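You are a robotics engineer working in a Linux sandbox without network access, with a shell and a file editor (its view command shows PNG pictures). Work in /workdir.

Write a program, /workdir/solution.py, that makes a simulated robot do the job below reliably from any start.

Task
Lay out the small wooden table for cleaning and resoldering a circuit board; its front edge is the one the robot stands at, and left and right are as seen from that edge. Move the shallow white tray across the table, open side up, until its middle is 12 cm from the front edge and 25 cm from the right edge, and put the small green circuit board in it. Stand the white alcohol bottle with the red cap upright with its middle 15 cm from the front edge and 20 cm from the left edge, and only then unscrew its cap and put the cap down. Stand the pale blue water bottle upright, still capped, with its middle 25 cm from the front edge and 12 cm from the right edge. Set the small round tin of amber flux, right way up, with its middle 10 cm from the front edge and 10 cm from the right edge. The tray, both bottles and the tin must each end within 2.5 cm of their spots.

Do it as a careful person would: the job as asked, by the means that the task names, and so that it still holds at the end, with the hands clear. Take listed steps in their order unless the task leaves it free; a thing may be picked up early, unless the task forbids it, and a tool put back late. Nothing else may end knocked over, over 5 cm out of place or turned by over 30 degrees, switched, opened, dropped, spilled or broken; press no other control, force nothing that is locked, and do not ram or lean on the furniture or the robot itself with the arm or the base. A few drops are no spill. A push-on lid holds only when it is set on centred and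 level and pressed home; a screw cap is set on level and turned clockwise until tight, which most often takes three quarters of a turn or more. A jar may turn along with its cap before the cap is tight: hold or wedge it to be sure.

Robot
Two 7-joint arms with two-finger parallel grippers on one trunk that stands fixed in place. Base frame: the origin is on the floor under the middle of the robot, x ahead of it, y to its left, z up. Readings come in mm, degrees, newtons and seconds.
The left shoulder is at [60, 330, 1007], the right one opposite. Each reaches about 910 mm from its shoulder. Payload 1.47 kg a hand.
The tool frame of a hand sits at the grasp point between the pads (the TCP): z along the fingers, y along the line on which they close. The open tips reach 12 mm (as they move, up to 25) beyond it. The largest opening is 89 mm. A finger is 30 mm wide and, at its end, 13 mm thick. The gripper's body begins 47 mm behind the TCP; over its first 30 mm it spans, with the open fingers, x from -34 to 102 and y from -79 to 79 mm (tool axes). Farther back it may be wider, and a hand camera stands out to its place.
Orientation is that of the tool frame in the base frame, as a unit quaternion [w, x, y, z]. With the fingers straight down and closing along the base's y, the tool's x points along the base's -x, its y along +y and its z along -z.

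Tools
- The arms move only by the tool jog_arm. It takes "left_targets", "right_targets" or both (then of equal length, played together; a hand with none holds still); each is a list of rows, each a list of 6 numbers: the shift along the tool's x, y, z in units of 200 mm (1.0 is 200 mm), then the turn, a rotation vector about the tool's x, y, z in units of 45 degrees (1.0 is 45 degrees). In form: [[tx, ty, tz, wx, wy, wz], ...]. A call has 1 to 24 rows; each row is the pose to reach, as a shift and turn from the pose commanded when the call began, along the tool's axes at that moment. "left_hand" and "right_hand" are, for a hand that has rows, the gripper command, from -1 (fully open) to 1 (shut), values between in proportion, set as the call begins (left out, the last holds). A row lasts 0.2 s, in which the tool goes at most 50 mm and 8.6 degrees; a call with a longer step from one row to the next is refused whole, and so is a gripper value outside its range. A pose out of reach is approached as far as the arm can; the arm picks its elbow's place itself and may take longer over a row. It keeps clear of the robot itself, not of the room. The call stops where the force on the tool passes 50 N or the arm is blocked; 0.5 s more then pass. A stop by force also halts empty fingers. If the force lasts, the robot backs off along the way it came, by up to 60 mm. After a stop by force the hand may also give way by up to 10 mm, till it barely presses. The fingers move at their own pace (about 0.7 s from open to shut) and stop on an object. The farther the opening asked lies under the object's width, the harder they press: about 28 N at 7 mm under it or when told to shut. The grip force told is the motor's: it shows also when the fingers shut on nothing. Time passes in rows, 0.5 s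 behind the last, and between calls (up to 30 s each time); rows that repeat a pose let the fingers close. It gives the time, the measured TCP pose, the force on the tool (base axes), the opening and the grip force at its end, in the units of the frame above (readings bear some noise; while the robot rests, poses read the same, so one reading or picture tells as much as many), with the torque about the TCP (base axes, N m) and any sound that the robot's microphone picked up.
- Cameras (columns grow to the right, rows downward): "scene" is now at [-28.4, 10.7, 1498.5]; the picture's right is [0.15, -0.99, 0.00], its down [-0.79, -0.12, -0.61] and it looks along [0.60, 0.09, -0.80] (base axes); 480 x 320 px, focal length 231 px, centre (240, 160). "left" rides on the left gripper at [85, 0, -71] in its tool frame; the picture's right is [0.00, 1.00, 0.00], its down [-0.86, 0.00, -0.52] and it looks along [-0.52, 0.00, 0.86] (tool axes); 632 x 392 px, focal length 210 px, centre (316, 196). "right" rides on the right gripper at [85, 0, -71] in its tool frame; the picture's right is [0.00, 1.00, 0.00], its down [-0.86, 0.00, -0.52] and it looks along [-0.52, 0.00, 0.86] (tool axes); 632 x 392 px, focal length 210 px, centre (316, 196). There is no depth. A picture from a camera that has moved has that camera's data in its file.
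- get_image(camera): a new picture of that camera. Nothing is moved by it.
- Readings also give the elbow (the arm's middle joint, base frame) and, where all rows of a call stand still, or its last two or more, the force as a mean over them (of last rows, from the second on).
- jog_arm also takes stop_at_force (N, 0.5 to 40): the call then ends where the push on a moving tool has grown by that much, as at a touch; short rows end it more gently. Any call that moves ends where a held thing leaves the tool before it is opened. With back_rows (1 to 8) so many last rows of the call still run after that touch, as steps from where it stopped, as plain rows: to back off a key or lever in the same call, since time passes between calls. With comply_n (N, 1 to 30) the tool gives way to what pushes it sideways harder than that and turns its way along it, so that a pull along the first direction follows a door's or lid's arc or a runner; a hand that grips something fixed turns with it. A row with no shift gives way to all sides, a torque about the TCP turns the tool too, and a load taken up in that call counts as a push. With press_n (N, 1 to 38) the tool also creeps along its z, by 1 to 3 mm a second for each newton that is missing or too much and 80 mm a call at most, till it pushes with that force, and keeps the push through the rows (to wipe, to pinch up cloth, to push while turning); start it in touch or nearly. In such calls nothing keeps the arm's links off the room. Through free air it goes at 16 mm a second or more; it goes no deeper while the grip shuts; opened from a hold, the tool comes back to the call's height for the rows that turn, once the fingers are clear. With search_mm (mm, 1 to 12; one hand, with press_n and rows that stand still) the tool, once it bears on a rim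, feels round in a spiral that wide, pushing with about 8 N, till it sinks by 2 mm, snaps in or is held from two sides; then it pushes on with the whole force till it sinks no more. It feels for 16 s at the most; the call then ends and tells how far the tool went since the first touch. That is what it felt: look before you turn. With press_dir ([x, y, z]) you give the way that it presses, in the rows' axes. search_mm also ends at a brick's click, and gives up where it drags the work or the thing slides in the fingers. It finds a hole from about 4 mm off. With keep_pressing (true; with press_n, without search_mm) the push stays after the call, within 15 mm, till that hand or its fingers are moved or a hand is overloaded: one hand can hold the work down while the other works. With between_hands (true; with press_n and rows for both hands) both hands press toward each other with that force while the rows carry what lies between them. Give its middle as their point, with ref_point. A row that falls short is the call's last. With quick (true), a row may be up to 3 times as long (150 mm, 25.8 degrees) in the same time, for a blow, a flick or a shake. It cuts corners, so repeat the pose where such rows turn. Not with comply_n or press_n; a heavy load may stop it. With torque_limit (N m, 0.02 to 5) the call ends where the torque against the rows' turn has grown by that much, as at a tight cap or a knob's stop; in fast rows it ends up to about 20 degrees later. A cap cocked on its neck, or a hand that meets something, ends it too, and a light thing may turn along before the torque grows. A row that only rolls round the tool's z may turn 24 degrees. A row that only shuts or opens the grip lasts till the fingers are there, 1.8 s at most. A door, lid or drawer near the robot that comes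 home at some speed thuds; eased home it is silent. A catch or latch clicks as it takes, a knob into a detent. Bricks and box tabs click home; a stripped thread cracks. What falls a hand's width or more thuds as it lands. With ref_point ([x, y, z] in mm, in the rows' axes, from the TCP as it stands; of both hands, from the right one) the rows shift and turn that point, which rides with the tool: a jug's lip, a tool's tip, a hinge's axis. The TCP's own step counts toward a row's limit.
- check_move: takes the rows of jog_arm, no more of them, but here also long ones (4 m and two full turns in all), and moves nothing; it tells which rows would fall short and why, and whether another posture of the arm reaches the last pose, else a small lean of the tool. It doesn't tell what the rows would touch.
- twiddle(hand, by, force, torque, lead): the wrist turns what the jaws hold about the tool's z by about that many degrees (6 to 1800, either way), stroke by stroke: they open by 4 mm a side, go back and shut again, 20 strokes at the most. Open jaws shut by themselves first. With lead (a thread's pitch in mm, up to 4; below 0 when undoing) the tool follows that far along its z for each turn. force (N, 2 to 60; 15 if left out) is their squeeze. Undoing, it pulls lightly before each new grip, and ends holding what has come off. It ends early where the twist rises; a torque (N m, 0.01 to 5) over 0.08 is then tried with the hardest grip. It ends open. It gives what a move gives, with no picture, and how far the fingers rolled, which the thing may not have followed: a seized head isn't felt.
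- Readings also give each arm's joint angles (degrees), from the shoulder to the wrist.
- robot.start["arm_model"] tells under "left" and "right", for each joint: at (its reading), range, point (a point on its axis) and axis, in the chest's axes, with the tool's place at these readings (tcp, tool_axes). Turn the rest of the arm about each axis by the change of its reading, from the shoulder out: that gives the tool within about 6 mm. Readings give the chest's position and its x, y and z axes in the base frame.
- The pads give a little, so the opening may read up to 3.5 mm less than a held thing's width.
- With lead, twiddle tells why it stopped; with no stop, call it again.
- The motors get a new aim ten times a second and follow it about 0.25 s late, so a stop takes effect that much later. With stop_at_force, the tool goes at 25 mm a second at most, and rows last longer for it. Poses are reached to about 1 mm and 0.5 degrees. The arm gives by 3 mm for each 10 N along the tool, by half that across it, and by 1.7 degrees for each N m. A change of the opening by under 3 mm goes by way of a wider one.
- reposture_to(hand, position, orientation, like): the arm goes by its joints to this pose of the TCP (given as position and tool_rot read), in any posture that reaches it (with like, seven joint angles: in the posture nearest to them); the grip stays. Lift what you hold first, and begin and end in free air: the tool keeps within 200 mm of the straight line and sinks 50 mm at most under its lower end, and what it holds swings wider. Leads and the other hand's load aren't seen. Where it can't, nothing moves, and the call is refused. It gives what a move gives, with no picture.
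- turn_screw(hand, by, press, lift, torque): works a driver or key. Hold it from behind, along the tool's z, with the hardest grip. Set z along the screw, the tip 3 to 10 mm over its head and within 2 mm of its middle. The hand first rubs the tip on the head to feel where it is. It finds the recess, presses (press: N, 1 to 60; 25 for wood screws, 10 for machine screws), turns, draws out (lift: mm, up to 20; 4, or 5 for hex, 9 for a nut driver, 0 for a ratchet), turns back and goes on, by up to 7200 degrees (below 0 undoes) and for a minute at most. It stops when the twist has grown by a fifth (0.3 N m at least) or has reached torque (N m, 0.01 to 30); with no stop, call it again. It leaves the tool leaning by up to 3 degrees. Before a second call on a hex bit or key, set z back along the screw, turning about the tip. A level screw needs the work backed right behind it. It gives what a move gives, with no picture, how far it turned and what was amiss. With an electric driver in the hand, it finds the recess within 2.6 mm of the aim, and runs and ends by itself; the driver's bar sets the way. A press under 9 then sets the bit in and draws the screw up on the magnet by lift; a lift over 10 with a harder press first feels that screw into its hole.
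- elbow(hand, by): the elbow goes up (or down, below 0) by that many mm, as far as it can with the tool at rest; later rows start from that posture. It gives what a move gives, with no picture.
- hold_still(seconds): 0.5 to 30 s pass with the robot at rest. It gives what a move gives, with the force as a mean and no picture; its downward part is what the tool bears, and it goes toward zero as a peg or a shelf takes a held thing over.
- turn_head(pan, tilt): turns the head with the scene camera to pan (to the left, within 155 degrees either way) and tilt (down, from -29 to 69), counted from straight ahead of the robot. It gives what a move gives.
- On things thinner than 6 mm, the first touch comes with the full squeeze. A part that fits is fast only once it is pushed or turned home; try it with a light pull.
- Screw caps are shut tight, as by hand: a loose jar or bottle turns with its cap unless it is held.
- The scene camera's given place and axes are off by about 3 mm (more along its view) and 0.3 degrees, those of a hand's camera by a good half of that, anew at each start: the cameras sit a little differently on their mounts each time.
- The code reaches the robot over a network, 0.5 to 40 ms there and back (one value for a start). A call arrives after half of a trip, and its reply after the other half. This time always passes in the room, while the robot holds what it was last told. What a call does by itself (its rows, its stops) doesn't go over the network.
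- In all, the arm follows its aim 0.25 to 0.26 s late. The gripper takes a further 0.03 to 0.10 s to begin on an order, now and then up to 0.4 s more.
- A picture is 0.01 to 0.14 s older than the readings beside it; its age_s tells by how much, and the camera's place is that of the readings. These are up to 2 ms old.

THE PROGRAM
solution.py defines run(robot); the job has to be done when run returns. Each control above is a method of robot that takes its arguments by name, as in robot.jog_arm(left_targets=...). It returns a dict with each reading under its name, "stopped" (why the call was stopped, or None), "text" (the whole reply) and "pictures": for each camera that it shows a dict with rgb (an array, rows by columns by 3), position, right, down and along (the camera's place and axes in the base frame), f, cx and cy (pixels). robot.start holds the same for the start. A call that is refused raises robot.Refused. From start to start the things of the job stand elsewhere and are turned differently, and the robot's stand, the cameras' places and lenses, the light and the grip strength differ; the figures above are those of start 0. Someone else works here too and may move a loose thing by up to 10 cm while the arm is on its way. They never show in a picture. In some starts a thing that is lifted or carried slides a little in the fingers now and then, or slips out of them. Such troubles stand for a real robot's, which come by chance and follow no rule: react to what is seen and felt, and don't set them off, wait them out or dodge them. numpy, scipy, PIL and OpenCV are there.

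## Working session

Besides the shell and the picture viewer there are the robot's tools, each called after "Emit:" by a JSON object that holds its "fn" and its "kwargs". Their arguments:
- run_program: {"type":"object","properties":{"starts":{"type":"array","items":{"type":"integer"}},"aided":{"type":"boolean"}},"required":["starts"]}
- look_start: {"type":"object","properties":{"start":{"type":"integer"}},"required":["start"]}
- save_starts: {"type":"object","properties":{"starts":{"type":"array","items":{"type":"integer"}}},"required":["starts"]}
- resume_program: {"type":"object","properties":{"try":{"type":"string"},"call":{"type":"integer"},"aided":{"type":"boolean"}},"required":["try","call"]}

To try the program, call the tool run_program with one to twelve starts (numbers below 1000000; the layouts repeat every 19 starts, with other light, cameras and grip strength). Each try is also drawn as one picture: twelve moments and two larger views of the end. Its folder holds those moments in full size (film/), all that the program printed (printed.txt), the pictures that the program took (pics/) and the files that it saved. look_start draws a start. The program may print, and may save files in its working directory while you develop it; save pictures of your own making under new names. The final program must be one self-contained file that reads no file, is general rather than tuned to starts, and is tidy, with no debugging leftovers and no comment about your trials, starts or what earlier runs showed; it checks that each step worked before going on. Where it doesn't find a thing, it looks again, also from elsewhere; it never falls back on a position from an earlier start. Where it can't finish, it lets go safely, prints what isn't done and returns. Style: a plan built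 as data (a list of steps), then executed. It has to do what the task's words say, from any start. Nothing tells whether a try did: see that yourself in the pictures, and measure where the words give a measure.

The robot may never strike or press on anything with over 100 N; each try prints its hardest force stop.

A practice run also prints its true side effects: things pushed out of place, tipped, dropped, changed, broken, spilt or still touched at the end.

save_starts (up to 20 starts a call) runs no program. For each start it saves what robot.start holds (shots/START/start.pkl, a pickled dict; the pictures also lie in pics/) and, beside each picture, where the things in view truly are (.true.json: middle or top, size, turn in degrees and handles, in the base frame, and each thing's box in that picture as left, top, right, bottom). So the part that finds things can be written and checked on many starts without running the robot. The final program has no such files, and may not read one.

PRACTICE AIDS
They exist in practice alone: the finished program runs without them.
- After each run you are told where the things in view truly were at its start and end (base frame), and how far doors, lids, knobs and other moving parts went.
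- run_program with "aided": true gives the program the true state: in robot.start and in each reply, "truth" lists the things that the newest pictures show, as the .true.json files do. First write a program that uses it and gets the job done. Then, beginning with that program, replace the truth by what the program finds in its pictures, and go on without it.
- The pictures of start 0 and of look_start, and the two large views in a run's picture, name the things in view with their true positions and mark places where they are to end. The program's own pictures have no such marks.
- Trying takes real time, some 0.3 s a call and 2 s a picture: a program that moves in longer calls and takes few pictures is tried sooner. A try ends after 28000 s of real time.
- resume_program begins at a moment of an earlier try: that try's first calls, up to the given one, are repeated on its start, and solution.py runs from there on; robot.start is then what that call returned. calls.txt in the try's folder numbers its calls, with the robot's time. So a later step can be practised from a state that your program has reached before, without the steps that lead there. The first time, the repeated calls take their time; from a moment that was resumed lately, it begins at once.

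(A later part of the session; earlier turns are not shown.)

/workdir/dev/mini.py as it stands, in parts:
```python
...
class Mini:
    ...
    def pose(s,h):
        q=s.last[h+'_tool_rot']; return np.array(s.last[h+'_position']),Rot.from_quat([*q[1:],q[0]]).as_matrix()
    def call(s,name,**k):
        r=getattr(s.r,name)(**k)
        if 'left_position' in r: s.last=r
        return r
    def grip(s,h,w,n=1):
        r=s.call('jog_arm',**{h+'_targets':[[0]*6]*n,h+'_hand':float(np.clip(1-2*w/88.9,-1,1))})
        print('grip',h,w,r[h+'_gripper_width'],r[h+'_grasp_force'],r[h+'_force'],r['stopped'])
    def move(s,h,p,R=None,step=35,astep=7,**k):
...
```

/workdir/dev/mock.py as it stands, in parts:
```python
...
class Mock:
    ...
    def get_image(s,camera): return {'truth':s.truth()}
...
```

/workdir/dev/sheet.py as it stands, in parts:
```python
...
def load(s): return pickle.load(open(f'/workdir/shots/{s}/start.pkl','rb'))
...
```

```bash
cd /workdir && sed -e 's/ *\(left\|right\) joints allow a turn about the tool.s z of: \[[-0-9., ]*\]//g' runs/012_start0/printed.txt | cut -c1-230
```

```text
SURVEY {'water bottle', 'alcohol bottle', 'tray', 'tin', 'board'} cpu 0.5
     3.5 reposture L [-215.4  374.   399.8   29.9   35. ] J[-50, -43, -1, 131, 32, 78, -69] w88.9 g0.0 F[-0.4, 0.4, 0.2] dq=0.9  r4.9
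     7.0 reposture R [296.7 174.5 379.6  77.6  34.8] J[38, -1, -5, 104, 0, 42, 0] w88.6 g0.0 F[0.4, 0.3, -0.3] dq=5.5  r4.1
TRANSFER tray right turn0 w75 lean0 shift0 [390. 120.   0.  45.] cpu 1.6
    10.3 reposture R [262.2 186.1 221.5  -0.2  -0.2] J[36, 27, -1, 79, 1, 74, 81] w88.6 g0.0 F[-0.7, -0.6, 0.0] dq=0.8  r3.6
    11.1 jog_arm   R [261.9 186.2 221.5  -0.   -0.2] J[36, 27, -1, 79, 1, 74, 80] w88.6 g0.1 F[0.7, 0.7, 0.1] {'right_hand': -1.0} r0.9
    12.6 jog_arm   R [262.5 187.2  81.6  -0.    0.2] J[36, 34, -1, 91, 0, 55, 81] w88.6 g0.1 F[0.3, 0.2, -0.4] r1.9
    14.2 jog_arm   R [261.  187.1  47.4  -0.    0.1] J[37, 36, -1, 93, 0, 51, 81] w88.6 g0.0 F[-0.3, 0.7, 0.4] r1.7
    14.9 jog_arm   R [262.4 186.7  44.1  -0.   -0.2] J[36, 37, 0, 93, 1, 50, 80] w88.6 g0.1 F[0.1, -0.1, -0.4] r0.9
    16.2 jog_arm   R [262.5 185.9  22.4  -0.    0.2] J[36, 39, -1, 94, 0, 48, 81] w88.6 g0.1 F[0.4, -0.5, -0.3] {'stop_at_force': 3} r1.5
    17.1 jog_arm   R [262.5 185.9  22.6  -0.    0.2] J[36, 39, -1, 94, 0, 48, 81] w74.7 g28.2 F[-0.1, -0.7, 0.2] {'right_hand': -0.42} r1.8
    18.2 jog_arm   R [262.1 186.   45.7  -0.   -0.2] J[36, 36, 0, 93, 1, 50, 80] w74.7 g27.8 F[-0.1, 0.3, 0.2] r1.8
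    20.3 jog_arm   R [390.1 120.   48.9   0.1   0.2] J[25, 31, -3, 101, 2, 48, 66] w74.7 g27.8 F[0.1, 0.6, -0.4] r3.4
    22.2 jog_arm   R [389.4 120.4  22.4   0.1   0.2] J[25, 34, -3, 102, 2, 44, 66] w74.7 g28.2 F[-0.5, 0.1, 0.8] {'stop_at_force': 3} | stopped in row 2 (right hand): the force on the tool changed by as much as was asked; the comm
    23.1 jog_arm   R [389.4 120.3  22.3   0.1  -0.1] J[24, 34, -3, 102, 2, 44, 66] w88.7 g0.0 F[-1.1, 0.2, 0.6] {'right_hand': -1.0} r1.6
    25.2 jog_arm   R [389.4 120.5 220.3   0.1  -0.1] J[25, 20, -3, 88, 1, 71, 66] w88.7 g0.0 F[0.0, 0.7, -0.1] r2.2
TRANSFER board right turn90 w60 lean15 shift0 [389.3 120.2   3.    0. ] cpu 4.3
    28.3 reposture R [236.5  81.4 230.    2.8  14.9] J[40, 3, 3, 111, -16, 66, 92] w88.7 g0.0 F[-0.8, -0.4, -0.1] dq=6.1  r3.6
    29.4 jog_arm   R [237.1  82.1 229.5   2.9  14.9] J[40, 3, 3, 110, -16, 66, 92] w70.9 g0.0 F[-0.3, 0.2, -1.1] {'right_hand': -0.6} r1.3
    31.0 jog_arm   R [237.3  81.4  83.9   2.8  14.9] J[44, 14, -3, 122, -20, 44, 99] w70.9 g0.1 F[-0.3, 0.0, 0.6] r2.0
    32.7 jog_arm   R [245.9  84.7  43.7   3.4  15.2] J[44, 19, -4, 122, -22, 38, 100] w70.9 g0.0 F[-0.2, 0.2, 1.3] r1.7
    33.4 jog_arm   R [246.7  82.4  45.4   2.9  15.1] J[44, 19, -4, 123, -22, 39, 100] w70.9 g0.0 F[-0.5, 0.2, -0.4] r1.1
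    35.3 jog_arm   R [253.8  82.2  21.6   2.8  15.1] J[44, 22, -4, 123, -24, 35, 101] w70.9 g0.1 F[0.0, -0.5, 0.6] {'stop_at_force': 3} | stopped in row 2 (right hand): the force on the tool changed by as much as was asked; the co
    36.4 jog_arm   R [253.5  82.2  21.4   2.9  15.1] J[44, 22, -4, 123, -23, 35, 101] w71.9 g0.8 F[-0.7, -2.0, 6.7] {'press_n': 4} r1.8
    38.3 jog_arm   R [252.9  83.2  24.6   3.   14.8] J[43, 22, -4, 123, -23, 36, 100] w58.8 g4.5 F[0.9, 0.1, 3.4] {'right_hand': -0.28, 'press_n': 4} r3.3
    39.4 jog_arm   R [251.9  82.4  51.6   3.   15.2] J[43, 18, -4, 122, -22, 40, 99] w58.8 g4.9 F[0.4, -0.3, 0.0] r1.9
    42.7 jog_arm   R [389.  127.1  53.5  90.1  15.3] J[-3, 28, 25, 115, -9, 26, -19] w58.8 g4.3 F[0.2, 0.5, -1.4] r5.3
    44.6 jog_arm   R [390.6 126.9  28.8  90.   15.2] J[-1, 31, 23, 115, -11, 23, -18] w58.8 g4.3 F[-0.1, -0.1, 0.6] {'stop_at_force': 3} | stopped in row 2 (right hand): the force on the tool changed by as much as was asked; the c
    45.5 jog_arm   R [390.6 126.8  28.7  90.   15.2] J[-1, 31, 23, 115, -11, 23, -18] w71.2 g0.0 F[-0.1, -0.3, -0.5] {'right_hand': -0.6} r1.4
    47.8 jog_arm   R [386.4 110.6 231.6  89.9  15.3] J[-9, 9, 31, 108, 2, 50, -25] w71.2 g0.0 F[0.0, 0.9, -0.3] r2.5
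TRANSFER alcohol bottle left turn345 w35 lean0 shift0 [200. 150.   0.  45.] cpu 5.8
    50.8 reposture R [ 471.  -284.6  399.9   67.4   34.9] J[-40, -43, -2, 131, 30, 77, -67] w71.2 g0.0 F[0.9, 0.0, 0.0] dq=3.5  r3.3
    52.9 reposture L [ 40.2 228.9 240.2  29.9  -0.2] J[17, -18, 1, 130, 0, 68, 3] w88.9 g0.0 F[0.1, -0.2, 0.5] dq=0.9  r2.4
    53.8 jog_arm   L [ 40.1 228.9 240.2  29.9  -0.1] J[17, -18, 1, 130, 0, 68, 3] w66.7 g0.0 F[0.1, 0.0, 0.0] {'left_hand': -0.51} r1.4
    54.6 jog_arm   L [ 39.9 229.  242.   30.1   0.3] J[17, -18, 1, 130, 0, 68, 3] w66.7 g0.1 F[0.8, 0.0, 0.2] r0.9
    56.0 jog_arm   L [ 39.3 228.  201.6  29.9  -0.2] J[17, -16, 1, 135, 0, 62, 3] w66.7 g0.1 F[-1.1, 0.4, -0.6] r1.6
    57.4 jog_arm   L [ 40.8 229.9 180.7  29.9  -0.1] J[17, -15, 1, 137, 0, 58, 2] w66.7 g0.2 F[-0.4, 0.3, 0.1] {'stop_at_force': 3} r1.7
    58.5 jog_arm   L [ 40.8 229.9 180.7  29.9  -0.1] J[17, -15, 1, 137, 0, 58, 2] w34.1 g28.2 F[0.4, -1.0, 0.5] {'left_hand': 0.48} r2.0
    59.4 jog_arm   L [ 39.8 229.7 200.5  29.9   0.1] J[17, -16, 1, 135, 0, 61, 3] w34.1 g27.7 F[0.2, 0.3, -2.0] r2.2
    62.5 jog_arm   L [200.2 150.3 200.6  15.3  -0.1] J[25, 8, 9, 108, -2, 64, 6] w34.1 g28.1 F[-0.7, -0.7, -2.6] r7.5
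    64.2 jog_arm   L [200.6 151.  180.8  15.3  -0.3] J[25, 9, 9, 110, -2, 61, 6] w34.1 g28.2 F[-0.2, 0.6, -2.1] {'stop_at_force': 3} | stopped in row 2 (left hand): the force on the tool changed by as much as was asked; the comman
    65.3 jog_arm   L [200.6 151.2 180.9  15.3  -0.1] J[25, 9, 9, 110, -2, 61, 6] w67.5 g0.1 F[0.4, 0.6, -0.8] {'left_hand': -0.51} r1.9
    66.6 jog_arm   L [201.  150.5 241.1  15.3  -0.1] J[25, 7, 10, 103, -1, 70, 6] w67.5 g0.1 F[0.5, 0.8, -0.4] r2.2
UNSCREW alcohol bottle right turn75 w69 lean85 shift0 left turn285 w35 lean0 shift0 cpu 6.7
    69.0 reposture L [-215.2  373.   399.8   29.8   35.1] J[-51, -43, -1, 131, 32, 79, -69] w67.5 g0.0 F[0.1, -0.1, 0.3] dq=0.2  r2.9
    72.9 reposture R [251.6 188.1 493.8 117.6  27.9] J[-44, -24, 75, 99, -14, 39, -34] w71.2 g0.2 F[0.1, -0.1, -0.3] dq=0.5  r4.8
    76.4 reposture R [230.6  97.9 268.9 119.7  84.8] J[-65, 78, 91, 151, -16, -11, -66] w71.2 g0.0 F[-0.7, -0.8, -0.2] dq=9.6  r4.4
    77.3 jog_arm   R [230.6  97.9 268.9 119.9  84.9] J[-65, 78, 91, 151, -16, -11, -66] w88.9 g0.2 F[0.3, 0.6, -0.4] {'right_hand': -1.0} r1.2
    79.9 jog_arm   R [230.8  96.8  82.8 120.4  85.2] J[-64, 102, 64, 144, -31, -8, -86] w88.9 g0.0 F[-0.7, 0.0, 0.0] r3.1
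    80.6 jog_arm   R [224.5 111.   80.9 119.9  84.9] J[-60, 101, 64, 142, -31, -11, -85] w88.9 g0.1 F[-0.1, 0.6, -0.5] r1.1
    83.1 jog_arm   R [200.6 150.2  77.6 119.8  84.8] J[-50, 102, 67, 136, -30, -16, -84] w88.9 g0.1 F[-0.3, 0.7, 0.1] {'stop_at_force': 3} r3.0
    84.2 jog_arm   R [200.6 150.1  77.6 119.8  85. ] J[-50, 102, 66, 136, -30, -16, -84] w68.2 g27.9 F[-0.2, -0.1, 0.3] {'right_hand': -0.28} r2.3
    86.7 reposture L [200.3 151.2 244.7 -30.1   0.2] J[34, 6, 0, 103, 0, 71, -41] w67.5 g0.1 F[0.6, 0.3, -0.6] dq=0.2  r5.4
    87.6 jog_arm   L [200.2 151.3 244.7 -30.1   0.2] J[34, 6, 0, 103, 0, 71, -41] w54.3 g0.0 F[-0.7, 0.6, 0.1] {'left_hand': -0.24} r2.1
    88.4 jog_arm   L [200.1 151.4 244.7 -30.1   0.2] J[34, 6, 0, 103, 0, 71, -41] w54.3 g0.0 F[-0.6, -0.6, -0.1] r1.5
    89.4 jog_arm   L [199.1 151.  206.7 -29.6  -0.4] J[34, 8, 0, 108, 0, 65, -40] w54.3 g0.0 F[1.2, 0.0, 0.9] r2.0
    90.7 jog_arm   L [199.3 152.8 184.7 -30.    0.1] J[34, 9, 0, 110, 0, 61, -41] w54.3 g0.0 F[0.3, -0.6, -0.2] {'stop_at_force': 3} r2.5
   121.5 twiddle   L [200.4 151.3 192.9 170.5   0.1] J[39, 8, -6, 109, 1, 62, 159] w34.8 g27.6 F[-0.7, 0.1, 0.4] {'force': 30} fingers rolled: -381.0 | strokes: 4 | stopped: it has come off its thread and is still held r63.1
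   123.1 jog_arm   L [199.9 152.7 217.6 170.5   0.1] J[39, 7, -6, 106, 1, 66, 159] w34.8 g27.5 F[-0.1, -0.7, 0.2] {'stop_at_force': 6} r4.2
   126.4 jog_arm   L [202.1 280.8  49.  125.6  -0. ] J[26, 27, -6, 108, 4, 45, 99] w34.8 g27.9 F[0.3, 0.4, 0.1] r9.0
   128.3 jog_arm   L [202.5 281.1  25.6 125.6   0. ] J[26, 30, -6, 109, 4, 42, 98] w34.8 g27.9 F[0.0, -1.0, 0.8] {'stop_at_force': 3} | stopped in row 2 (left hand): the force on the tool changed by as much as was asked; the comma
   129.2 jog_arm   L [202.5 281.1  25.5 125.6   0. ] J[26, 30, -6, 109, 4, 42, 98] w54.7 g0.1 F[-0.7, 0.1, -0.1] {'left_hand': -0.24} r2.1
   131.1 jog_arm   L [202.5 279.2 231.6 125.6   0. ] J[27, 15, -7, 94, 2, 71, 100] w54.7 g0.0 F[-0.1, -0.3, -1.4] r3.9
   135.1 reposture L [-215.2  373.4  400.3   30.    35.1] J[-50, -43, -1, 131, 32, 78, -69] w54.7 g0.0 F[-0.2, -0.7, -0.7] dq=0.3  r8.1
   136.1 jog_arm   R [200.3 150.4  77.6 119.9  85. ] J[-50, 102, 66, 136, -30, -16, -84] w88.9 g0.0 F[-0.2, 0.7, 0.3] {'right_hand': -1.0} r2.2
   138.4 jog_arm   R [229.4  98.6 268.6 119.7  84.8] J[-65, 78, 90, 150, -21, -11, -61] w88.9 g0.0 F[-0.4, 0.2, 0.0] r4.0
SURVEY {'alcohol bottle'} cpu 8.2
   141.5 reposture R [-20.  150.7 791.1  38.7 100.6] J[-20, -14, 71, 79, -17, 10, -56] w88.9 g0.1 F[0.2, -0.6, 0.3] dq=0.5  r4.7
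   143.5 reposture R [297.4 174.3 379.8  77.2  35.1] J[14, -2, 19, 105, 1, 42, 0] w88.9 g0.0 F[0.5, -0.1, -0.4] dq=18.9  r3.0
TRANSFER water bottle right turn15 w35 lean45 shift0 [520. 250.   0.  45.] cpu 9.4
   145.7 reposture R [466.8 293.6 231.1  59.9  45.1] J[26, 34, -6, 87, -10, 15, 17] w88.9 g0.1 F[-0.1, 0.6, 0.3] dq=1.8  r2.9
   146.6 jog_arm   R [466.7 293.6 231.1  59.9  45.1] J[27, 34, -6, 87, -10, 15, 17] w66.6 g0.2 F[-0.2, -0.2, 0.8] {'right_hand': -0.51} r1.4
   147.4 jog_arm   R [465.7 293.1 226.   59.9  45.1] J[27, 34, -6, 88, -11, 14, 18] w66.6 g0.1 F[0.0, -0.3, 0.4] r1.2
   148.9 jog_arm   R [480.2 316.3 199.5  59.8  45. ] J[26, 41, -5, 80, -10, 14, 17] w66.6 g0.1 F[-0.5, -0.5, 0.5] r1.9
   150.3 jog_arm   R [487.6 329.9 182.9  60.4  45. ] J[24, 46, -4, 75, -9, 15, 16] w66.6 g0.0 F[-0.2, 1.1, 0.2] {'stop_at_force': 3} r2.1
   151.4 jog_arm   R [487.3 329.9 182.7  60.5  45.1] J[24, 46, -4, 75, -9, 15, 16] w34.6 g28.2 F[0.1, 1.5, 0.9] {'right_hand': 0.48} r2.4
   152.5 jog_arm   R [486.9 330.7 202.8  59.9  44.8] J[25, 45, -4, 73, -9, 18, 16] w34.6 g28.0 F[0.7, -1.1, -4.9] r2.8
   154.6 jog_arm   R [517.5 243.9 204.5  60.   44.8] J[16, 31, 0, 96, -8, 8, 9] w34.6 g27.3 F[0.3, -0.3, -4.5] r4.6
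   156.5 jog_arm   R [515.7 243.4 183.   60.   45.3] J[17, 33, -1, 98, -8, 5, 10] w34.6 g28.0 F[-0.2, 0.7, -2.0] {'stop_at_force': 3} | stopped in row 2 (right hand): the force on the tool changed by as much as was asked; the comm
   157.7 jog_arm   R [516.1 243.4 182.1  60.   44.9] J[16, 33, 0, 97, -8, 5, 9] w66.9 g0.0 F[0.4, -0.4, -0.2] {'right_hand': -0.51} r2.0
   159.8 jog_arm   R [494.9 207.  231.2  60.   44.9] J[16, 21, 0, 107, -8, 8, 9] w66.9 g0.1 F[-0.7, 0.2, 0.4] r2.7
TRANSFER tin right turn0 w50 lean45 shift0 [540. 100.   0.  45.] cpu 13.4
   165.7 reposture R [145.8  30.7 230.3  44.9  45. ] J[66, -18, -4, 142, -58, 49, 100] w66.9 g0.1 F[0.5, -1.6, -0.3] dq=5.5  r7.3
   166.6 jog_arm   R [145.5  30.8 230.3  45.   45. ] J[66, -18, -4, 142, -58, 49, 100] w71.4 g0.1 F[0.2, 0.2, -0.4] {'right_hand': -0.62} r1.5
   169.0 jog_arm   R [144.6  31.   71.4  45.   45. ] J[61, 4, -2, 145, -84, 38, 133] w71.4 g0.1 F[-0.1, -0.9, -0.6] r3.2
   170.4 jog_arm   R [165.8  49.6  44.2  45.2  44.9] J[64, 11, -9, 141, -92, 34, 139] w71.4 g0.1 F[-0.2, 0.2, 0.2] r2.0
   171.8 jog_arm   R [175.5  60.9  28.1  44.8  45. ] J[63, 15, -9, 138, -95, 33, 141] w71.4 g0.1 F[0.4, 0.4, -0.1] {'stop_at_force': 3} r2.3
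   172.9 jog_arm   R [174.8  60.   27.9  44.8  45. ] J[63, 15, -9, 138, -95, 33, 141] w49.8 g27.9 F[0.1, 0.4, 0.1] {'right_hand': 0.15} r1.9
   174.0 jog_arm   R [175.5  61.   54.4  44.8  44.9] J[62, 10, -9, 140, -91, 33, 135] w49.8 g27.9 F[0.1, -0.7, 0.0] r2.2
   178.3 jog_arm   R [535.3  97.4  54.4  45.1  45. ] J[16, 33, -11, 103, -141, 0, 150] w49.8 g28.2 F[-0.1, 0.4, -0.7] r8.6
   179.1 jog_arm   R [536.1  94.3  54.8  45.1  45. ] J[16, 33, -11, 104, -142, 1, 150] w49.8 g28.0 F[0.0, 0.6, -1.1] r1.3
   181.1 jog_arm   R [536.8  94.7  28.   45.3  45. ] J[8, 35, -2, 104, -143, 5, 148] w49.8 g28.1 F[-0.7, -0.1, 0.8] {'stop_at_force': 3} | stopped in row 2 (right hand): the force on the tool changed by as much as was asked; the c
   182.0 jog_arm   R [536.8  94.7  28.   45.3  45. ] J[8, 35, -2, 104, -143, 5, 148] w72.0 g0.0 F[0.2, 0.6, 0.4] {'right_hand': -0.62} r1.6
   185.2 jog_arm   R [506.9  63.6 247.5  45.3  45. ] J[70, 34, -84, 104, -117, -36, 140] w72.0 g0.0 F[0.7, 0.8, 0.1] r4.2
SURVEY {'water bottle', 'alcohol bottle', 'tray', 'tin', 'board'} cpu 14.3
   188.7 reposture R [296.2 174.2 379.7  77.5  34.9] J[46, -2, -13, 105, 0, 42, 0] w71.9 g0.0 F[0.1, 0.4, -0.4] dq=13.4  r4.4
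   192.1 reposture R [ 471.3 -285.9  400.2   67.6   35.1] J[-45, -43, 0, 131, 33, 79, -70] w71.8 g0.1 F[0.3, 0.6, -0.5] dq=1.4  r4.8
the table is laid out
```

View /workdir/runs/012_start0/film.png

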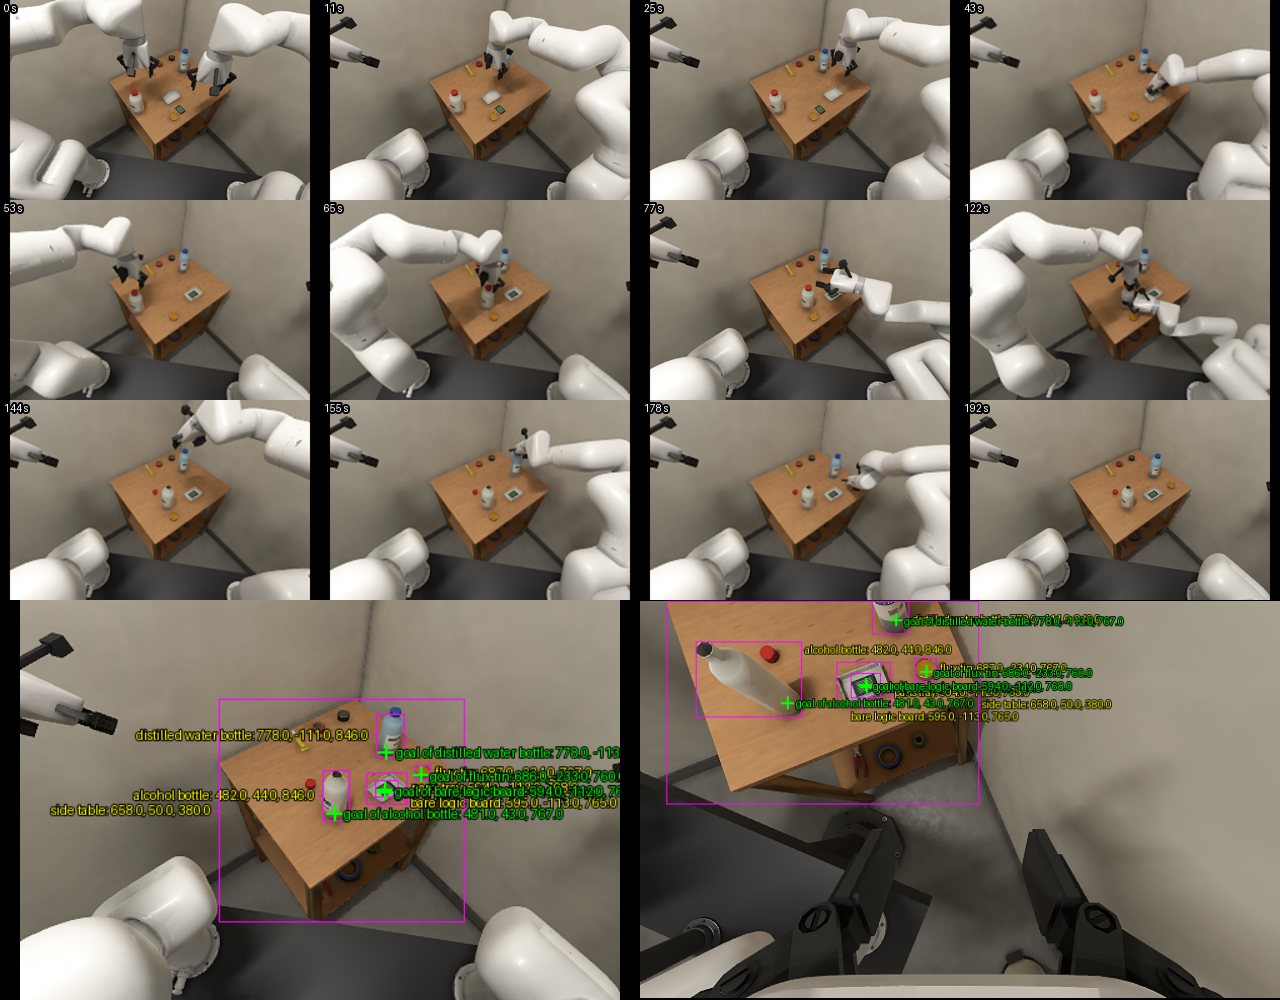

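View /workdir/runs/012_start15/film.png

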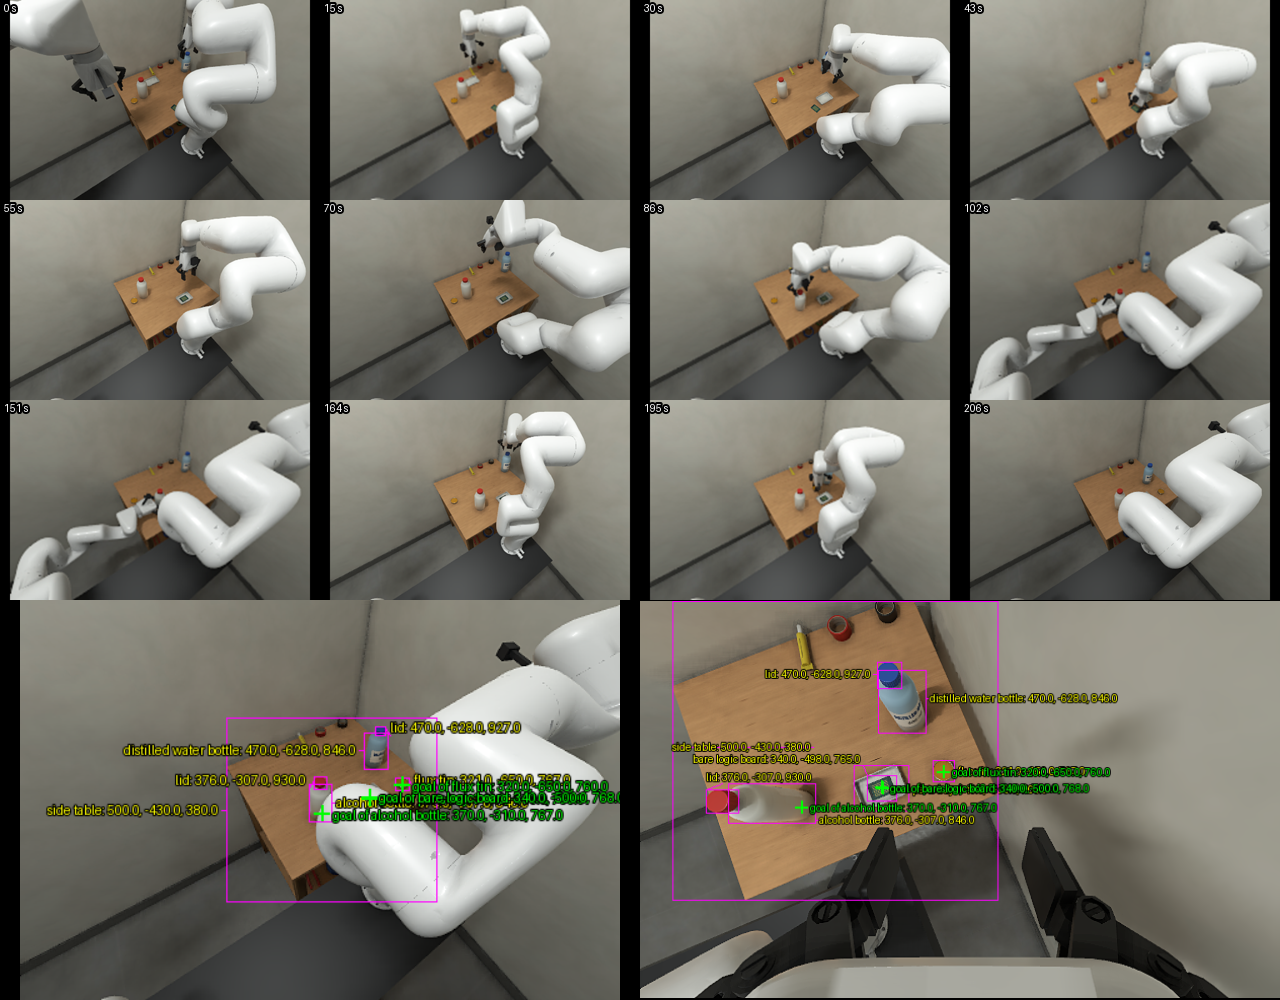

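```bash
cd /workdir && sed -e 's/ *\(left\|right\) joints allow a turn about the tool.s z of: \[[-0-9., ]*\]//g' runs/012_start15/printed.txt | cut -c1-420 | sed -n '1,200p' | awk '/TRANSFER tray/,/TRANSFER water/'; ls runs/012_start15/ runs/012_start15/film
```

```text
TRANSFER tray right turn0 w75 lean0 shift0 [390. 120.   0.  90.] cpu 7.5
    14.7 reposture R [274.4 403.3 221.    0.1  -0.1] J[-5, 18, -1, 91, 0, 71, 84] w88.9 g0.1 F[-0.3, -0.2, 0.0] dq=1.1  r8.2
    15.4 jog_arm   R [274.4 403.2 221.3   0.1  -0. ] J[-5, 18, -1, 91, 0, 71, 84] w88.9 g0.1 F[-0.9, -0.1, -0.9] {'right_hand': -1.0} r1.2
    17.0 jog_arm   R [276.3 404.5  82.2   0.1  -0.1] J[-4, 26, -2, 103, 1, 51, 84] w88.9 g0.0 F[0.0, 0.0, -0.2] r1.8
    18.5 jog_arm   R [273.9 403.2  45.6   0.2   0.2] J[-4, 30, -2, 105, 1, 45, 84] w88.9 g0.0 F[-0.1, -0.1, -0.3] r1.6
    19.9 jog_arm   R [275.5 402.6  23.2  -0.4   0.2] J[-4, 32, -2, 106, 1, 43, 84] w88.9 g0.0 F[0.3, 0.8, 0.3] {'stop_at_force': 3} r1.7
    20.8 jog_arm   R [275.5 402.7  23.4  -0.4   0.2] J[-4, 32, -2, 106, 1, 43, 84] w75.2 g28.0 F[0.8, -0.7, 0.1] {'right_hand': -0.42} r1.5
    21.9 jog_arm   R [274.4 402.4  46.    0.1  -0. ] J[-4, 30, -2, 105, 1, 46, 84] w75.2 g27.6 F[-0.8, -0.3, -0.5] r2.2
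    25.4 jog_arm   R [390.7 117.7  45.9   0.2  -0.4] J[-20, -9, -12, 158, -3, 32, 60] w75.2 g27.3 F[0.7, 0.6, -0.5] r5.5
    27.2 jog_arm   R [390.4 119.4  24.    0.2  -0.3] J[-20, -4, -12, 158, -1, 26, 59] w75.2 g28.2 F[-0.3, -1.1, 0.8] {'stop_at_force': 3} | stopped in row 2 (right hand): the force on the tool changed by as much as was asked; the commanded pose now lies on the row's line, as far along as the tool got r3.2
    28.1 jog_arm   R [390.3 119.2  23.8   0.1  -0.6] J[-20, -4, -12, 158, -1, 27, 59] w88.7 g0.1 F[0.7, -0.8, 0.1] {'right_hand': -1.0} r1.4
    30.3 jog_arm   R [387.8 121.8 223.    0.2  -0.3] J[-21, -29, -8, 141, -4, 68, 63] w88.7 g0.1 F[0.9, 0.5, 0.5] r2.7
TRANSFER board right turn270 w60 lean-15 shift0 [389. 119.   3.   0.] cpu 12.8
    35.8 reposture R [293.1  87.3 230.   12.  -14.6] J[-24, -36, -2, 145, 10, 81, 50] w88.7 g0.1 F[-0.2, 0.2, 0.4] dq=1.1  r5.8
    36.7 jog_arm   R [293.   88.  228.9  12.  -15. ] J[-24, -36, -2, 144, 10, 81, 50] w70.9 g0.0 F[0.1, -0.3, -0.1] {'right_hand': -0.6} r1.5
    38.4 jog_arm   R [293.7  89.1  82.2  12.1 -15. ] J[-22, -23, -3, 161, 14, 52, 44] w70.9 g0.1 F[-0.6, -0.5, 0.0] r1.8
    40.0 jog_arm   R [281.4  84.5  44.5  12.1 -15.2] J[-20, -18, -2, 165, 18, 43, 41] w70.9 g0.1 F[0.2, 0.4, 0.5] r1.9
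    41.8 jog_arm   R [278.   85.1  21.8  12.  -15. ] J[-19, -13, -2, 165, 20, 37, 40] w70.9 g0.4 F[-0.5, -0.1, 1.5] {'stop_at_force': 3} | stopped in row 2 (right hand): the force on the tool changed by as much as was asked; the commanded pose now lies on the row's line, as far along as the tool got r2.2
    42.9 jog_arm   R [278.   85.3  21.7  12.  -14.9] J[-19, -12, -2, 165, 20, 37, 40] w70.9 g0.2 F[-1.3, 1.2, 3.2] {'press_n': 4} r1.5
    44.6 jog_arm   R [278.3  85.1  24.2  12.1 -14.8] J[-19, -13, -2, 165, 20, 38, 40] w58.8 g3.8 F[0.9, -1.7, 2.4] {'right_hand': -0.28, 'press_n': 4} r3.2
    45.7 jog_arm   R [276.7  85.5  52.6  12.  -14.9] J[-20, -20, -2, 165, 17, 45, 44] w58.8 g3.7 F[-0.4, -0.1, -0.7] r1.7
    48.8 jog_arm   R [391.3 111.1  54.4  89.6 -15.3] J[-20, -2, -8, 146, -10, 50, -21] w58.8 g4.2 F[0.6, 0.1, -0.1] r4.8
    49.6 jog_arm   R [388.3 114.5  54.9  89.6 -15.4] J[-20, -2, -8, 146, -9, 50, -20] w58.8 g3.4 F[0.0, -0.2, -0.5] r1.2
    51.5 jog_arm   R [387.9 115.2  28.5  89.5 -14.9] J[-20, 2, -8, 147, -9, 45, -20] w58.8 g3.8 F[-0.5, 0.4, 0.1] {'stop_at_force': 3} | stopped in row 2 (right hand): the force on the tool changed by as much as was asked; the commanded pose now lies on the row's line, as far along as the tool got r3.0
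    52.5 jog_arm   R [387.9 115.2  28.4  89.5 -14.9] J[-20, 2, -8, 147, -10, 45, -20] w71.5 g0.1 F[-1.1, 0.6, -0.1] {'right_hand': -0.6} r1.3
    54.6 jog_arm   R [386.4 131.  228.1  89.7 -14.9] J[-18, -16, -6, 128, -8, 81, -22] w71.5 g0.0 F[0.5, -0.6, 0.1] r2.1
TRANSFER alcohol bottle right turn15 w35 lean0 shift0 [200. 150.   0.  90.] cpu 14.2
    57.1 reposture R [149.6 309.3 240.6 104.9   0. ] J[-2, 0, 11, 112, 0, 69, -6] w71.5 g0.1 F[0.3, 0.6, -0.1] dq=10.8  r3.0
    58.8 jog_arm   R [147.8 308.8 240.5 105.1   0. ] J[-2, 0, 11, 112, 0, 69, -6] w67.8 g0.1 F[-0.4, -0.5, -0.4] {'right_hand': -0.51} r1.8
    59.6 jog_arm   R [148.  308.7 241.6 104.9   0. ] J[-2, 0, 11, 112, 0, 69, -6] w67.8 g0.0 F[-0.3, -0.4, -0.5] r1.0
    61.0 jog_arm   R [148.9 309.5 202.7 105.1   0. ] J[-2, 1, 11, 116, 0, 63, -6] w67.8 g0.1 F[0.5, -0.2, -0.7] r1.5
    62.4 jog_arm   R [147.6 309.  179.3 105.1  -0.1] J[-2, 3, 11, 119, 0, 59, -6] w67.8 g0.0 F[0.0, 0.4, 0.1] {'stop_at_force': 3} r1.6
    63.5 jog_arm   R [147.8 309.  179.4 105.1   0. ] J[-2, 3, 11, 119, 0, 59, -6] w34.2 g28.1 F[1.1, -0.2, 0.3] {'right_hand': 0.48} r1.8
    64.6 jog_arm   R [149.1 309.9 200.4 105.1  -0.1] J[-2, 2, 10, 116, 0, 62, -6] w34.2 g27.7 F[-0.3, 0.8, -2.2] r2.2
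    66.6 jog_arm   R [197.6 248.2 202.2  89.8   0.5] J[-4, -12, 7, 130, 2, 61, 2] w23.2 g0.1 F[0.3, -0.6, 0.3] | stopped in row 8 (right hand): the held thing left the tool; the commanded pose is now the measured one r4.0
    67.7 jog_arm   R [197.5 248.4 201.8  89.8   0.5] J[-4, -12, 7, 130, 2, 61, 2] w67.2 g0.1 F[-0.5, 1.1, 0.5] {'right_hand': -0.51} r1.5
    69.0 jog_arm   R [196.9 247.2 261.5  89.8   0.5] J[-4, -14, 7, 123, 2, 71, 2] w67.3 g0.1 F[-0.4, -0.5, 0.4] r1.6
set the alcohol bottle on its spot: the right arm was stopped in row 8 (right hand): the held thing left the tool; the commanded pose is now the measured one
SURVEY {'alcohol bottle'} cpu 14.8
    70.2 reposture R [309.1 229.4 380.2  77.2  34.7] J[-11, -41, -1, 138, -1, 49, 1] w67.2 g0.1 F[0.1, -0.2, -0.7] dq=1.4  r1.6
TRANSFER alcohol bottle right turn0 w35 lean0 shift0 [200. 150.   0.  90.] cpu 15.5
    73.1 reposture R [170.4 290.2 240.8  90.    0. ] J[1, -4, 5, 116, 0, 68, 6] w67.2 g0.0 F[-0.1, -0.1, 0.7] dq=5.6  r3.0
    74.5 jog_arm   R [169.9 291.  240.7  90.    0. ] J[1, -4, 6, 116, 0, 68, 6] w67.2 g0.1 F[0.7, 1.0, 0.3] {'right_hand': -0.51} r1.4
    75.4 jog_arm   R [170.3 290.5 240.6  90.    0. ] J[1, -4, 5, 116, 0, 68, 6] w67.2 g0.0 F[0.1, 1.0, -0.6] r0.9
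    76.7 jog_arm   R [169.6 290.1 203.8  90.    0. ] J[1, -3, 6, 121, 0, 62, 6] w67.2 g0.1 F[0.1, 0.4, -1.2] r1.3
    78.2 jog_arm   R [170.9 291.3 180.5  90.   -0.2] J[1, -1, 6, 123, 0, 59, 6] w67.8 g0.1 F[-0.2, 0.3, -0.6] {'stop_at_force': 3} r1.5
    79.3 jog_arm   R [170.8 291.5 180.8  90.   -0.2] J[1, -1, 6, 123, 0, 59, 6] w34.4 g28.2 F[-0.8, 1.0, -0.5] {'right_hand': 0.48} r1.9
    80.2 jog_arm   R [170.6 290.8 201.2  90.    0. ] J[1, -3, 5, 121, 0, 62, 6] w34.4 g27.5 F[0.5, 1.1, -3.8] r2.1
    82.9 jog_arm   R [199.3 149.9 198.5  90.    0.1] J[4, -31, -1, 147, 0, 64, 4] w34.4 g27.8 F[-0.1, 0.8, -2.2] r6.5
    84.5 jog_arm   R [198.8 151.1 181.1  90.    0.5] J[4, -30, 0, 150, 0, 60, 4] w34.4 g28.0 F[0.4, 0.1, -1.9] {'stop_at_force': 3} | stopped in row 2 (right hand): the force on the tool changed by as much as was asked; the commanded pose now lies on the row's line, as far along as the tool got r4.0
    85.6 jog_arm   R [198.8 151.2 181.1  90.    0.5] J[4, -30, 0, 150, 0, 60, 4] w67.6 g0.0 F[0.1, 0.9, 0.1] {'right_hand': -0.51} r1.9
    86.7 jog_arm   R [199.4 152.2 241.2  90.    0.3] J[4, -33, -1, 141, 0, 71, 4] w67.6 g0.1 F[-0.6, 0.4, 0.1] r2.1
UNSCREW alcohol bottle left turn270 w69 lean85 shift0 right turn315 w35 lean0 shift0 cpu 17.4
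    90.5 reposture R [525.7 -36.  399.8  67.5  35. ] J[-84, -44, -3, 132, 30, 77, -67] w67.6 g0.0 F[0.6, 1.0, 0.0] dq=4.8  r4.8
    93.1 reposture L [ 23.  318.7 331.5  27.8  62.6] J[-12, 16, 66, 113, 55, -4, -82] w88.8 g0.1 F[-0.2, 0.0, 0.3] dq=0.7  r3.4
    95.2 reposture L [135.2 151.3 269.    0.2  84.8] J[-14, 73, 84, 126, -12, -22, -63] w88.8 g0.0 F[0.2, 0.1, 0.0] dq=0.4  r3.1
    96.0 jog_arm   L [135.1 151.8 268.6   0.2  84.8] J[-14, 73, 84, 126, -12, -22, -63] w88.8 g0.0 F[0.4, 0.5, -1.1] {'left_hand': -1.0} r1.1
    97.8 jog_arm   L [135.9 150.   82.   -0.2  85.2] J[-12, 102, 71, 119, -33, -21, -74] w88.8 g0.1 F[0.1, -0.5, 1.3] r2.5
    98.5 jog_arm   L [150.7 151.6  81.   -0.2  85.1] J[-9, 103, 72, 116, -33, -21, -74] w88.8 g0.1 F[0.1, -0.3, -0.4] r1.1
   100.8 jog_arm   L [193.2 155.3  78.4   0.2  85.1] J[-1, 104, 75, 106, -32, -20, -73] w88.8 g0.0 F[-0.6, -0.3, 0.7] {'stop_at_force': 3} r3.4
   101.9 jog_arm   L [193.3 154.9  78.5   0.3  85.1] J[-1, 104, 75, 106, -32, -20, -73] w68.8 g27.4 F[-0.6, -0.3, 0.5] {'left_hand': -0.28} r2.3
   104.9 reposture R [196.2 152.  244.8  45.   -0.1] J[3, -32, 1, 140, 0, 72, 49] w67.6 g0.0 F[0.5, -0.6, 0.4] dq=0.8  r7.2
   105.8 jog_arm   R [197.3 151.5 244.7  45.   -0.1] J[3, -33, 1, 140, 0, 72, 49] w55.6 g0.2 F[0.0, -0.1, 0.5] {'right_hand': -0.24} r2.1
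   106.6 jog_arm   R [196.3 155.2 244.7  45.   -0.1] J[3, -32, 1, 140, 0, 72, 49] w55.6 g0.1 F[-0.9, -0.4, -0.2] r1.6
   107.6 jog_arm   R [196.6 156.1 206.3  45.    0.2] J[3, -30, 1, 145, 0, 65, 49] w55.6 g0.0 F[0.6, -0.2, -0.1] r2.0
   108.9 jog_arm   R [196.6 152.7 185.   45.    0.1] J[3, -30, 1, 149, 1, 61, 49] w55.6 g0.0 F[0.1, 0.1, -0.1] {'stop_at_force': 3} r2.8
   141.1 twiddle   R [196.5 154.9 194.2 -44.5  -0.3] J[83, -70, -56, 142, -51, 92, -174] w35.0 g27.6 F[0.0, -0.5, 0.0] {'force': 30} fingers rolled: -451.0 | strokes: 4 | stopped: it has come off its thread and is still held r74.3
   142.6 jog_arm   R [196.4 154.8 219.1 -44.5  -0.3] J[86, -72, -53, 139, -50, 98, -172] w35.0 g27.7 F[-1.3, 0.7, 0.1] {'stop_at_force': 6} r4.8
   144.5 jog_arm   R [194.9 155.2 198.  -44.5  -0.3] J[86, -72, -56, 141, -53, 95, -172] w35.0 g28.2 F[1.6, -0.2, 0.6] {'stop_at_force': 3} | stopped in row 2 (right hand): the force on the tool changed by as much as was asked; the commanded pose now lies on the row's line, as far along as the tool got r4.6
   145.4 jog_arm   R [194.9 155.2 197.9 -44.5  -0.3] J[86, -72, -56, 141, -53, 95, -172] w54.5 g0.1 F[0.7, -0.3, 0.0] {'right_hand': -0.24} r1.9
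   146.8 jog_arm   R [195.9 154.4 256.9 -44.4  -0.4] J[91, -73, -49, 133, -49, 105, -170] w54.5 g0.2 F[0.5, -1.1, 0.1] r2.9
   150.9 reposture R [525.8 -35.9 400.   67.   34.9] J[-84, -43, -3, 131, 30, 77, -67] w54.5 g0.0 F[0.3, 0.1, -0.2] dq=4.2  r9.6
   151.8 jog_arm   L [193.  155.2  78.6   0.3  85.2] J[-1, 104, 75, 106, -32, -20, -73] w88.7 g0.2 F[1.2, -0.5, -0.3] {'left_hand': -1.0} r2.0
   154.4 jog_arm   L [133.3 153.4 267.7   0.3  85.2] J[-14, 72, 82, 125, -18, -22, -58] w88.7 g0.0 F[-0.4, -0.3, 0.4] r3.4
unscrew the cap of the alcohol bottle and put it down: there is no room for the cap
SURVEY {'alcohol bottle'} cpu 18.4
   156.7 reposture L [ 13.4 330.6 338.2  29.2  63. ] J[-14, 16, 66, 113, 52, -4, -79] w88.7 g0.1 F[-0.1, 0.7, 0.6] dq=1.0  r3.3
   159.1 reposture L [-412.1  168.3  400.3   40.1   35.4] J[-14, -44, -2, 132, 31, 78, -68] w88.7 g0.1 F[0.2, -0.3, 1.1] dq=2.1  r3.5
   161.2 reposture R [307.9 230.  380.6  77.2  34.9] J[-14, -41, 1, 138, 0, 48, 0] w54.4 g0.0 F[0.2, -0.1, 0.6] dq=0.7  r3.5
TRANSFER water bottle right turn315 w35 lean30 shift0 [520. 250.   0.  90.] cpu 19.3
runs/012_start15/:
calls.txt
film
film.png
looks.pkl
pics
printed.txt
solution.py

runs/012_start15/film:
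00_0s.png
01_15s.png
02_30s.png
03_43s.png
04_55s.png
05_70s.png
06_86s.png
07_102s.png
08_151s.png
09_164s.png
10_195s.png
11_206s.png
```

```bash
cd /workdir && grep -n -B3 -A2 twiddle runs/012_start15/calls.txt | cut -c1-220; grep -h -A1 -B1 -i "rolled" runs/0{08,09,10,11}*/printed.txt | cut -c1-400; grep -B1 "twiddle" runs/012_start*/printed.txt | cut -c1-330; cat dev/mini.py; python3 -c "
import pickle
s=pickle.load(open('shots/0/start.pkl','rb')); print(s['arm_model']['left']['range'], s['arm_model']['right']['range']); print(s.keys())"
```

```text
98-98 106.6 s get_image
99-99 107.6 s jog_arm
100-100 108.9 s jog_arm
101:101 141.1 s twiddle
102-102 142.6 s jog_arm
103-103 144.5 s jog_arm
head pan, tilt: [8.3, 52.7]
fingers rolled: -361.0
strokes: 4
runs/012_start0/printed.txt-    90.7 jog_arm   L [199.3 152.8 184.7 -30.    0.1] J[34, 9, 0, 110, 0, 61, -41] w54.3 g0.0 F[0.3, -0.6, -0.2] {'stop_at_force': 3} left joints allow a turn about the tool's z of: [130.0, -220.0] r2.5
runs/012_start0/printed.txt:   121.5 twiddle   L [200.4 151.3 192.9 170.5   0.1] J[39, 8, -6, 109, 1, 62, 159] w34.8 g27.6 F[-0.7, 0.1, 0.4] {'force': 30} fingers rolled: -381.0 | strokes: 4 | stopped: it has come off its thread and is still held r63.1
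--
runs/012_start15/printed.txt-   108.9 jog_arm   R [196.6 152.7 185.   45.    0.1] J[3, -30, 1, 149, 1, 61, 49] w55.6 g0.0 F[0.1, 0.1, -0.1] {'stop_at_force': 3} right joints allow a turn about the tool's z of: [190.0, -290.0] r2.8
runs/012_start15/printed.txt:   141.1 twiddle   R [196.5 154.9 194.2 -44.5  -0.3] J[83, -70, -56, 142, -51, 92, -174] w35.0 g27.6 F[0.0, -0.5, 0.0] {'force': 30} fingers rolled: -451.0 | strokes: 4 | stopped: it has come off its thread and is still held r74.3
import numpy as np, time, pickle
from scipy.spatial.transform import Rotation as Rot
class Mini:
    def __init__(s,robot): s.r=robot; s.last=robot.start
    def pose(s,h):
        q=s.last[h+'_tool_rot']; return np.array(s.last[h+'_position']),Rot.from_quat([*q[1:],q[0]]).as_matrix()
    def call(s,name,**k):
        r=getattr(s.r,name)(**k)
        if 'left_position' in r: s.last=r
        return r
    def grip(s,h,w,n=1):
        r=s.call('jog_arm',**{h+'_targets':[[0]*6]*n,h+'_hand':float(np.clip(1-2*w/88.9,-1,1))})
        print('grip',h,w,r[h+'_gripper_width'],r[h+'_grasp_force'],r[h+'_force'],r['stopped'])
    def move(s,h,p,R=None,step=35,astep=7,**k):
        p0,R0=s.pose(h); R=R0 if R is None else R; p=np.array(p,float)
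        rv=Rot.from_matrix(R0.T@R).as_rotvec(degrees=True)
        n=int(max(1,np.ceil(np.linalg.norm(p-p0)/step),np.ceil(np.linalg.norm(rv)/astep)))
        P=[(p0+(p-p0)*i/n,R0@Rot.from_rotvec(rv*i/n,degrees=True).as_matrix()) for i in range(1,n+1)]
        P.append(P[-1])
        while P:
            c,P=P[:24],P[24:]; a,A=s.pose(h)
            rows=[[*(A.T@(x-a)/200),*(Rot.from_matrix(A.T@X).as_rotvec(degrees=True)/45)] for x,X in c]
            r=s.call('jog_arm',**{h+'_targets':[[float(v) for v in row] for row in rows]},**k)
            if r['stopped']: break
        a,A=s.pose(h)
        print('move',h,np.round(p),'err',np.round(a-p,1),round(np.degrees(Rot.from_matrix(A.T@R).magnitude()),1),'J',r[h+'_joint angles'],'F',r[h+'_force'],'w',r[h+'_gripper_width'],str(r['stopped'])[:60])
        return r
    def pic(s,c): return s.r.get_image(camera=c)
def ori(az,tilt=0):
    """camera side (tool x) toward azimuth az; fingers lean toward it by tilt"""
    a,t=np.radians([az,tilt]); e=np.array([np.cos(a),np.sin(a),0]); u=np.array([0,0,1.])
    z=e*np.sin(t)-u*np.cos(t); x=e*np.cos(t)+u*np.sin(t)
    return np.c_[x,np.cross(z,x),z]
[[-175.0, 175.0], [-116.0, 118.0], [-175.0, 175.0], [-3.0, 181.0], [-175.0, 175.0], [-95.0, 178.0], [-175.0, 175.0]] [[-175.0, 175.0], [-116.0, 118.0], [-175.0, 175.0], [-3.0, 181.0], [-175.0, 175.0], [-95.0, 178.0], [-175.0, 175.0]]
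dict_keys(['stopped', 'text', 't', 'left_position', 'left_tool_rot', 'left_force', 'left_moment', 'left_gripper_width', 'left_grasp_force', 'left_joint angles', 'left_elbow', 'right_position', 'right_tool_rot', 'right_force', 'right_moment', 'right_gripper_width', 'right_grasp_force', 'right_joint angles', 'right_elbow', 'chest position', 'chest axes', 'head pan, tilt', 'pictures', 'arm_model'])
```

```bash
cd /workdir && cat dev/mini.py > solution.py && cat >> solution.py <<'EOF'
def run(robot):
    m=Mini(robot); h='right'
    p0,R0=m.pose(h)
    def tell(r):
        print(r['t'],r[h+'_position'],r[h+'_joint angles'],r[h+'_gripper_width'],r[h+'_grasp_force'],r[h+'_force'],r[h+'_moment'],[l for l in r['text'].split('\n') if not l.startswith(('left','right','chest','head','t:'))])
    for i in range(5):
        r=m.call('twiddle',hand=h,by=-130,force=30,lead=-3); tell(r)
        print([ (t['centre'],t['yaw']) for t in robot.get_image(camera=h)['truth'] if t['name'] in('lid','alcohol bottle') and t['centre'][1]>-400])
        if r[h+'_grasp_force']>2: break
        m.grip(h,20)
        p,R=m.pose(h)
        r=m.move(h,p+[0,0,20],stop_at_force=5); tell(r)
        if not r['stopped']: break
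        m.grip(h,50)
        p,R=m.pose(h)
        r=m.call('jog_arm',right_targets=[[0,0,0,0,0,130/45*k/6] for k in range(1,7)]); tell(r)
EOF
```

```text
(no output)
```

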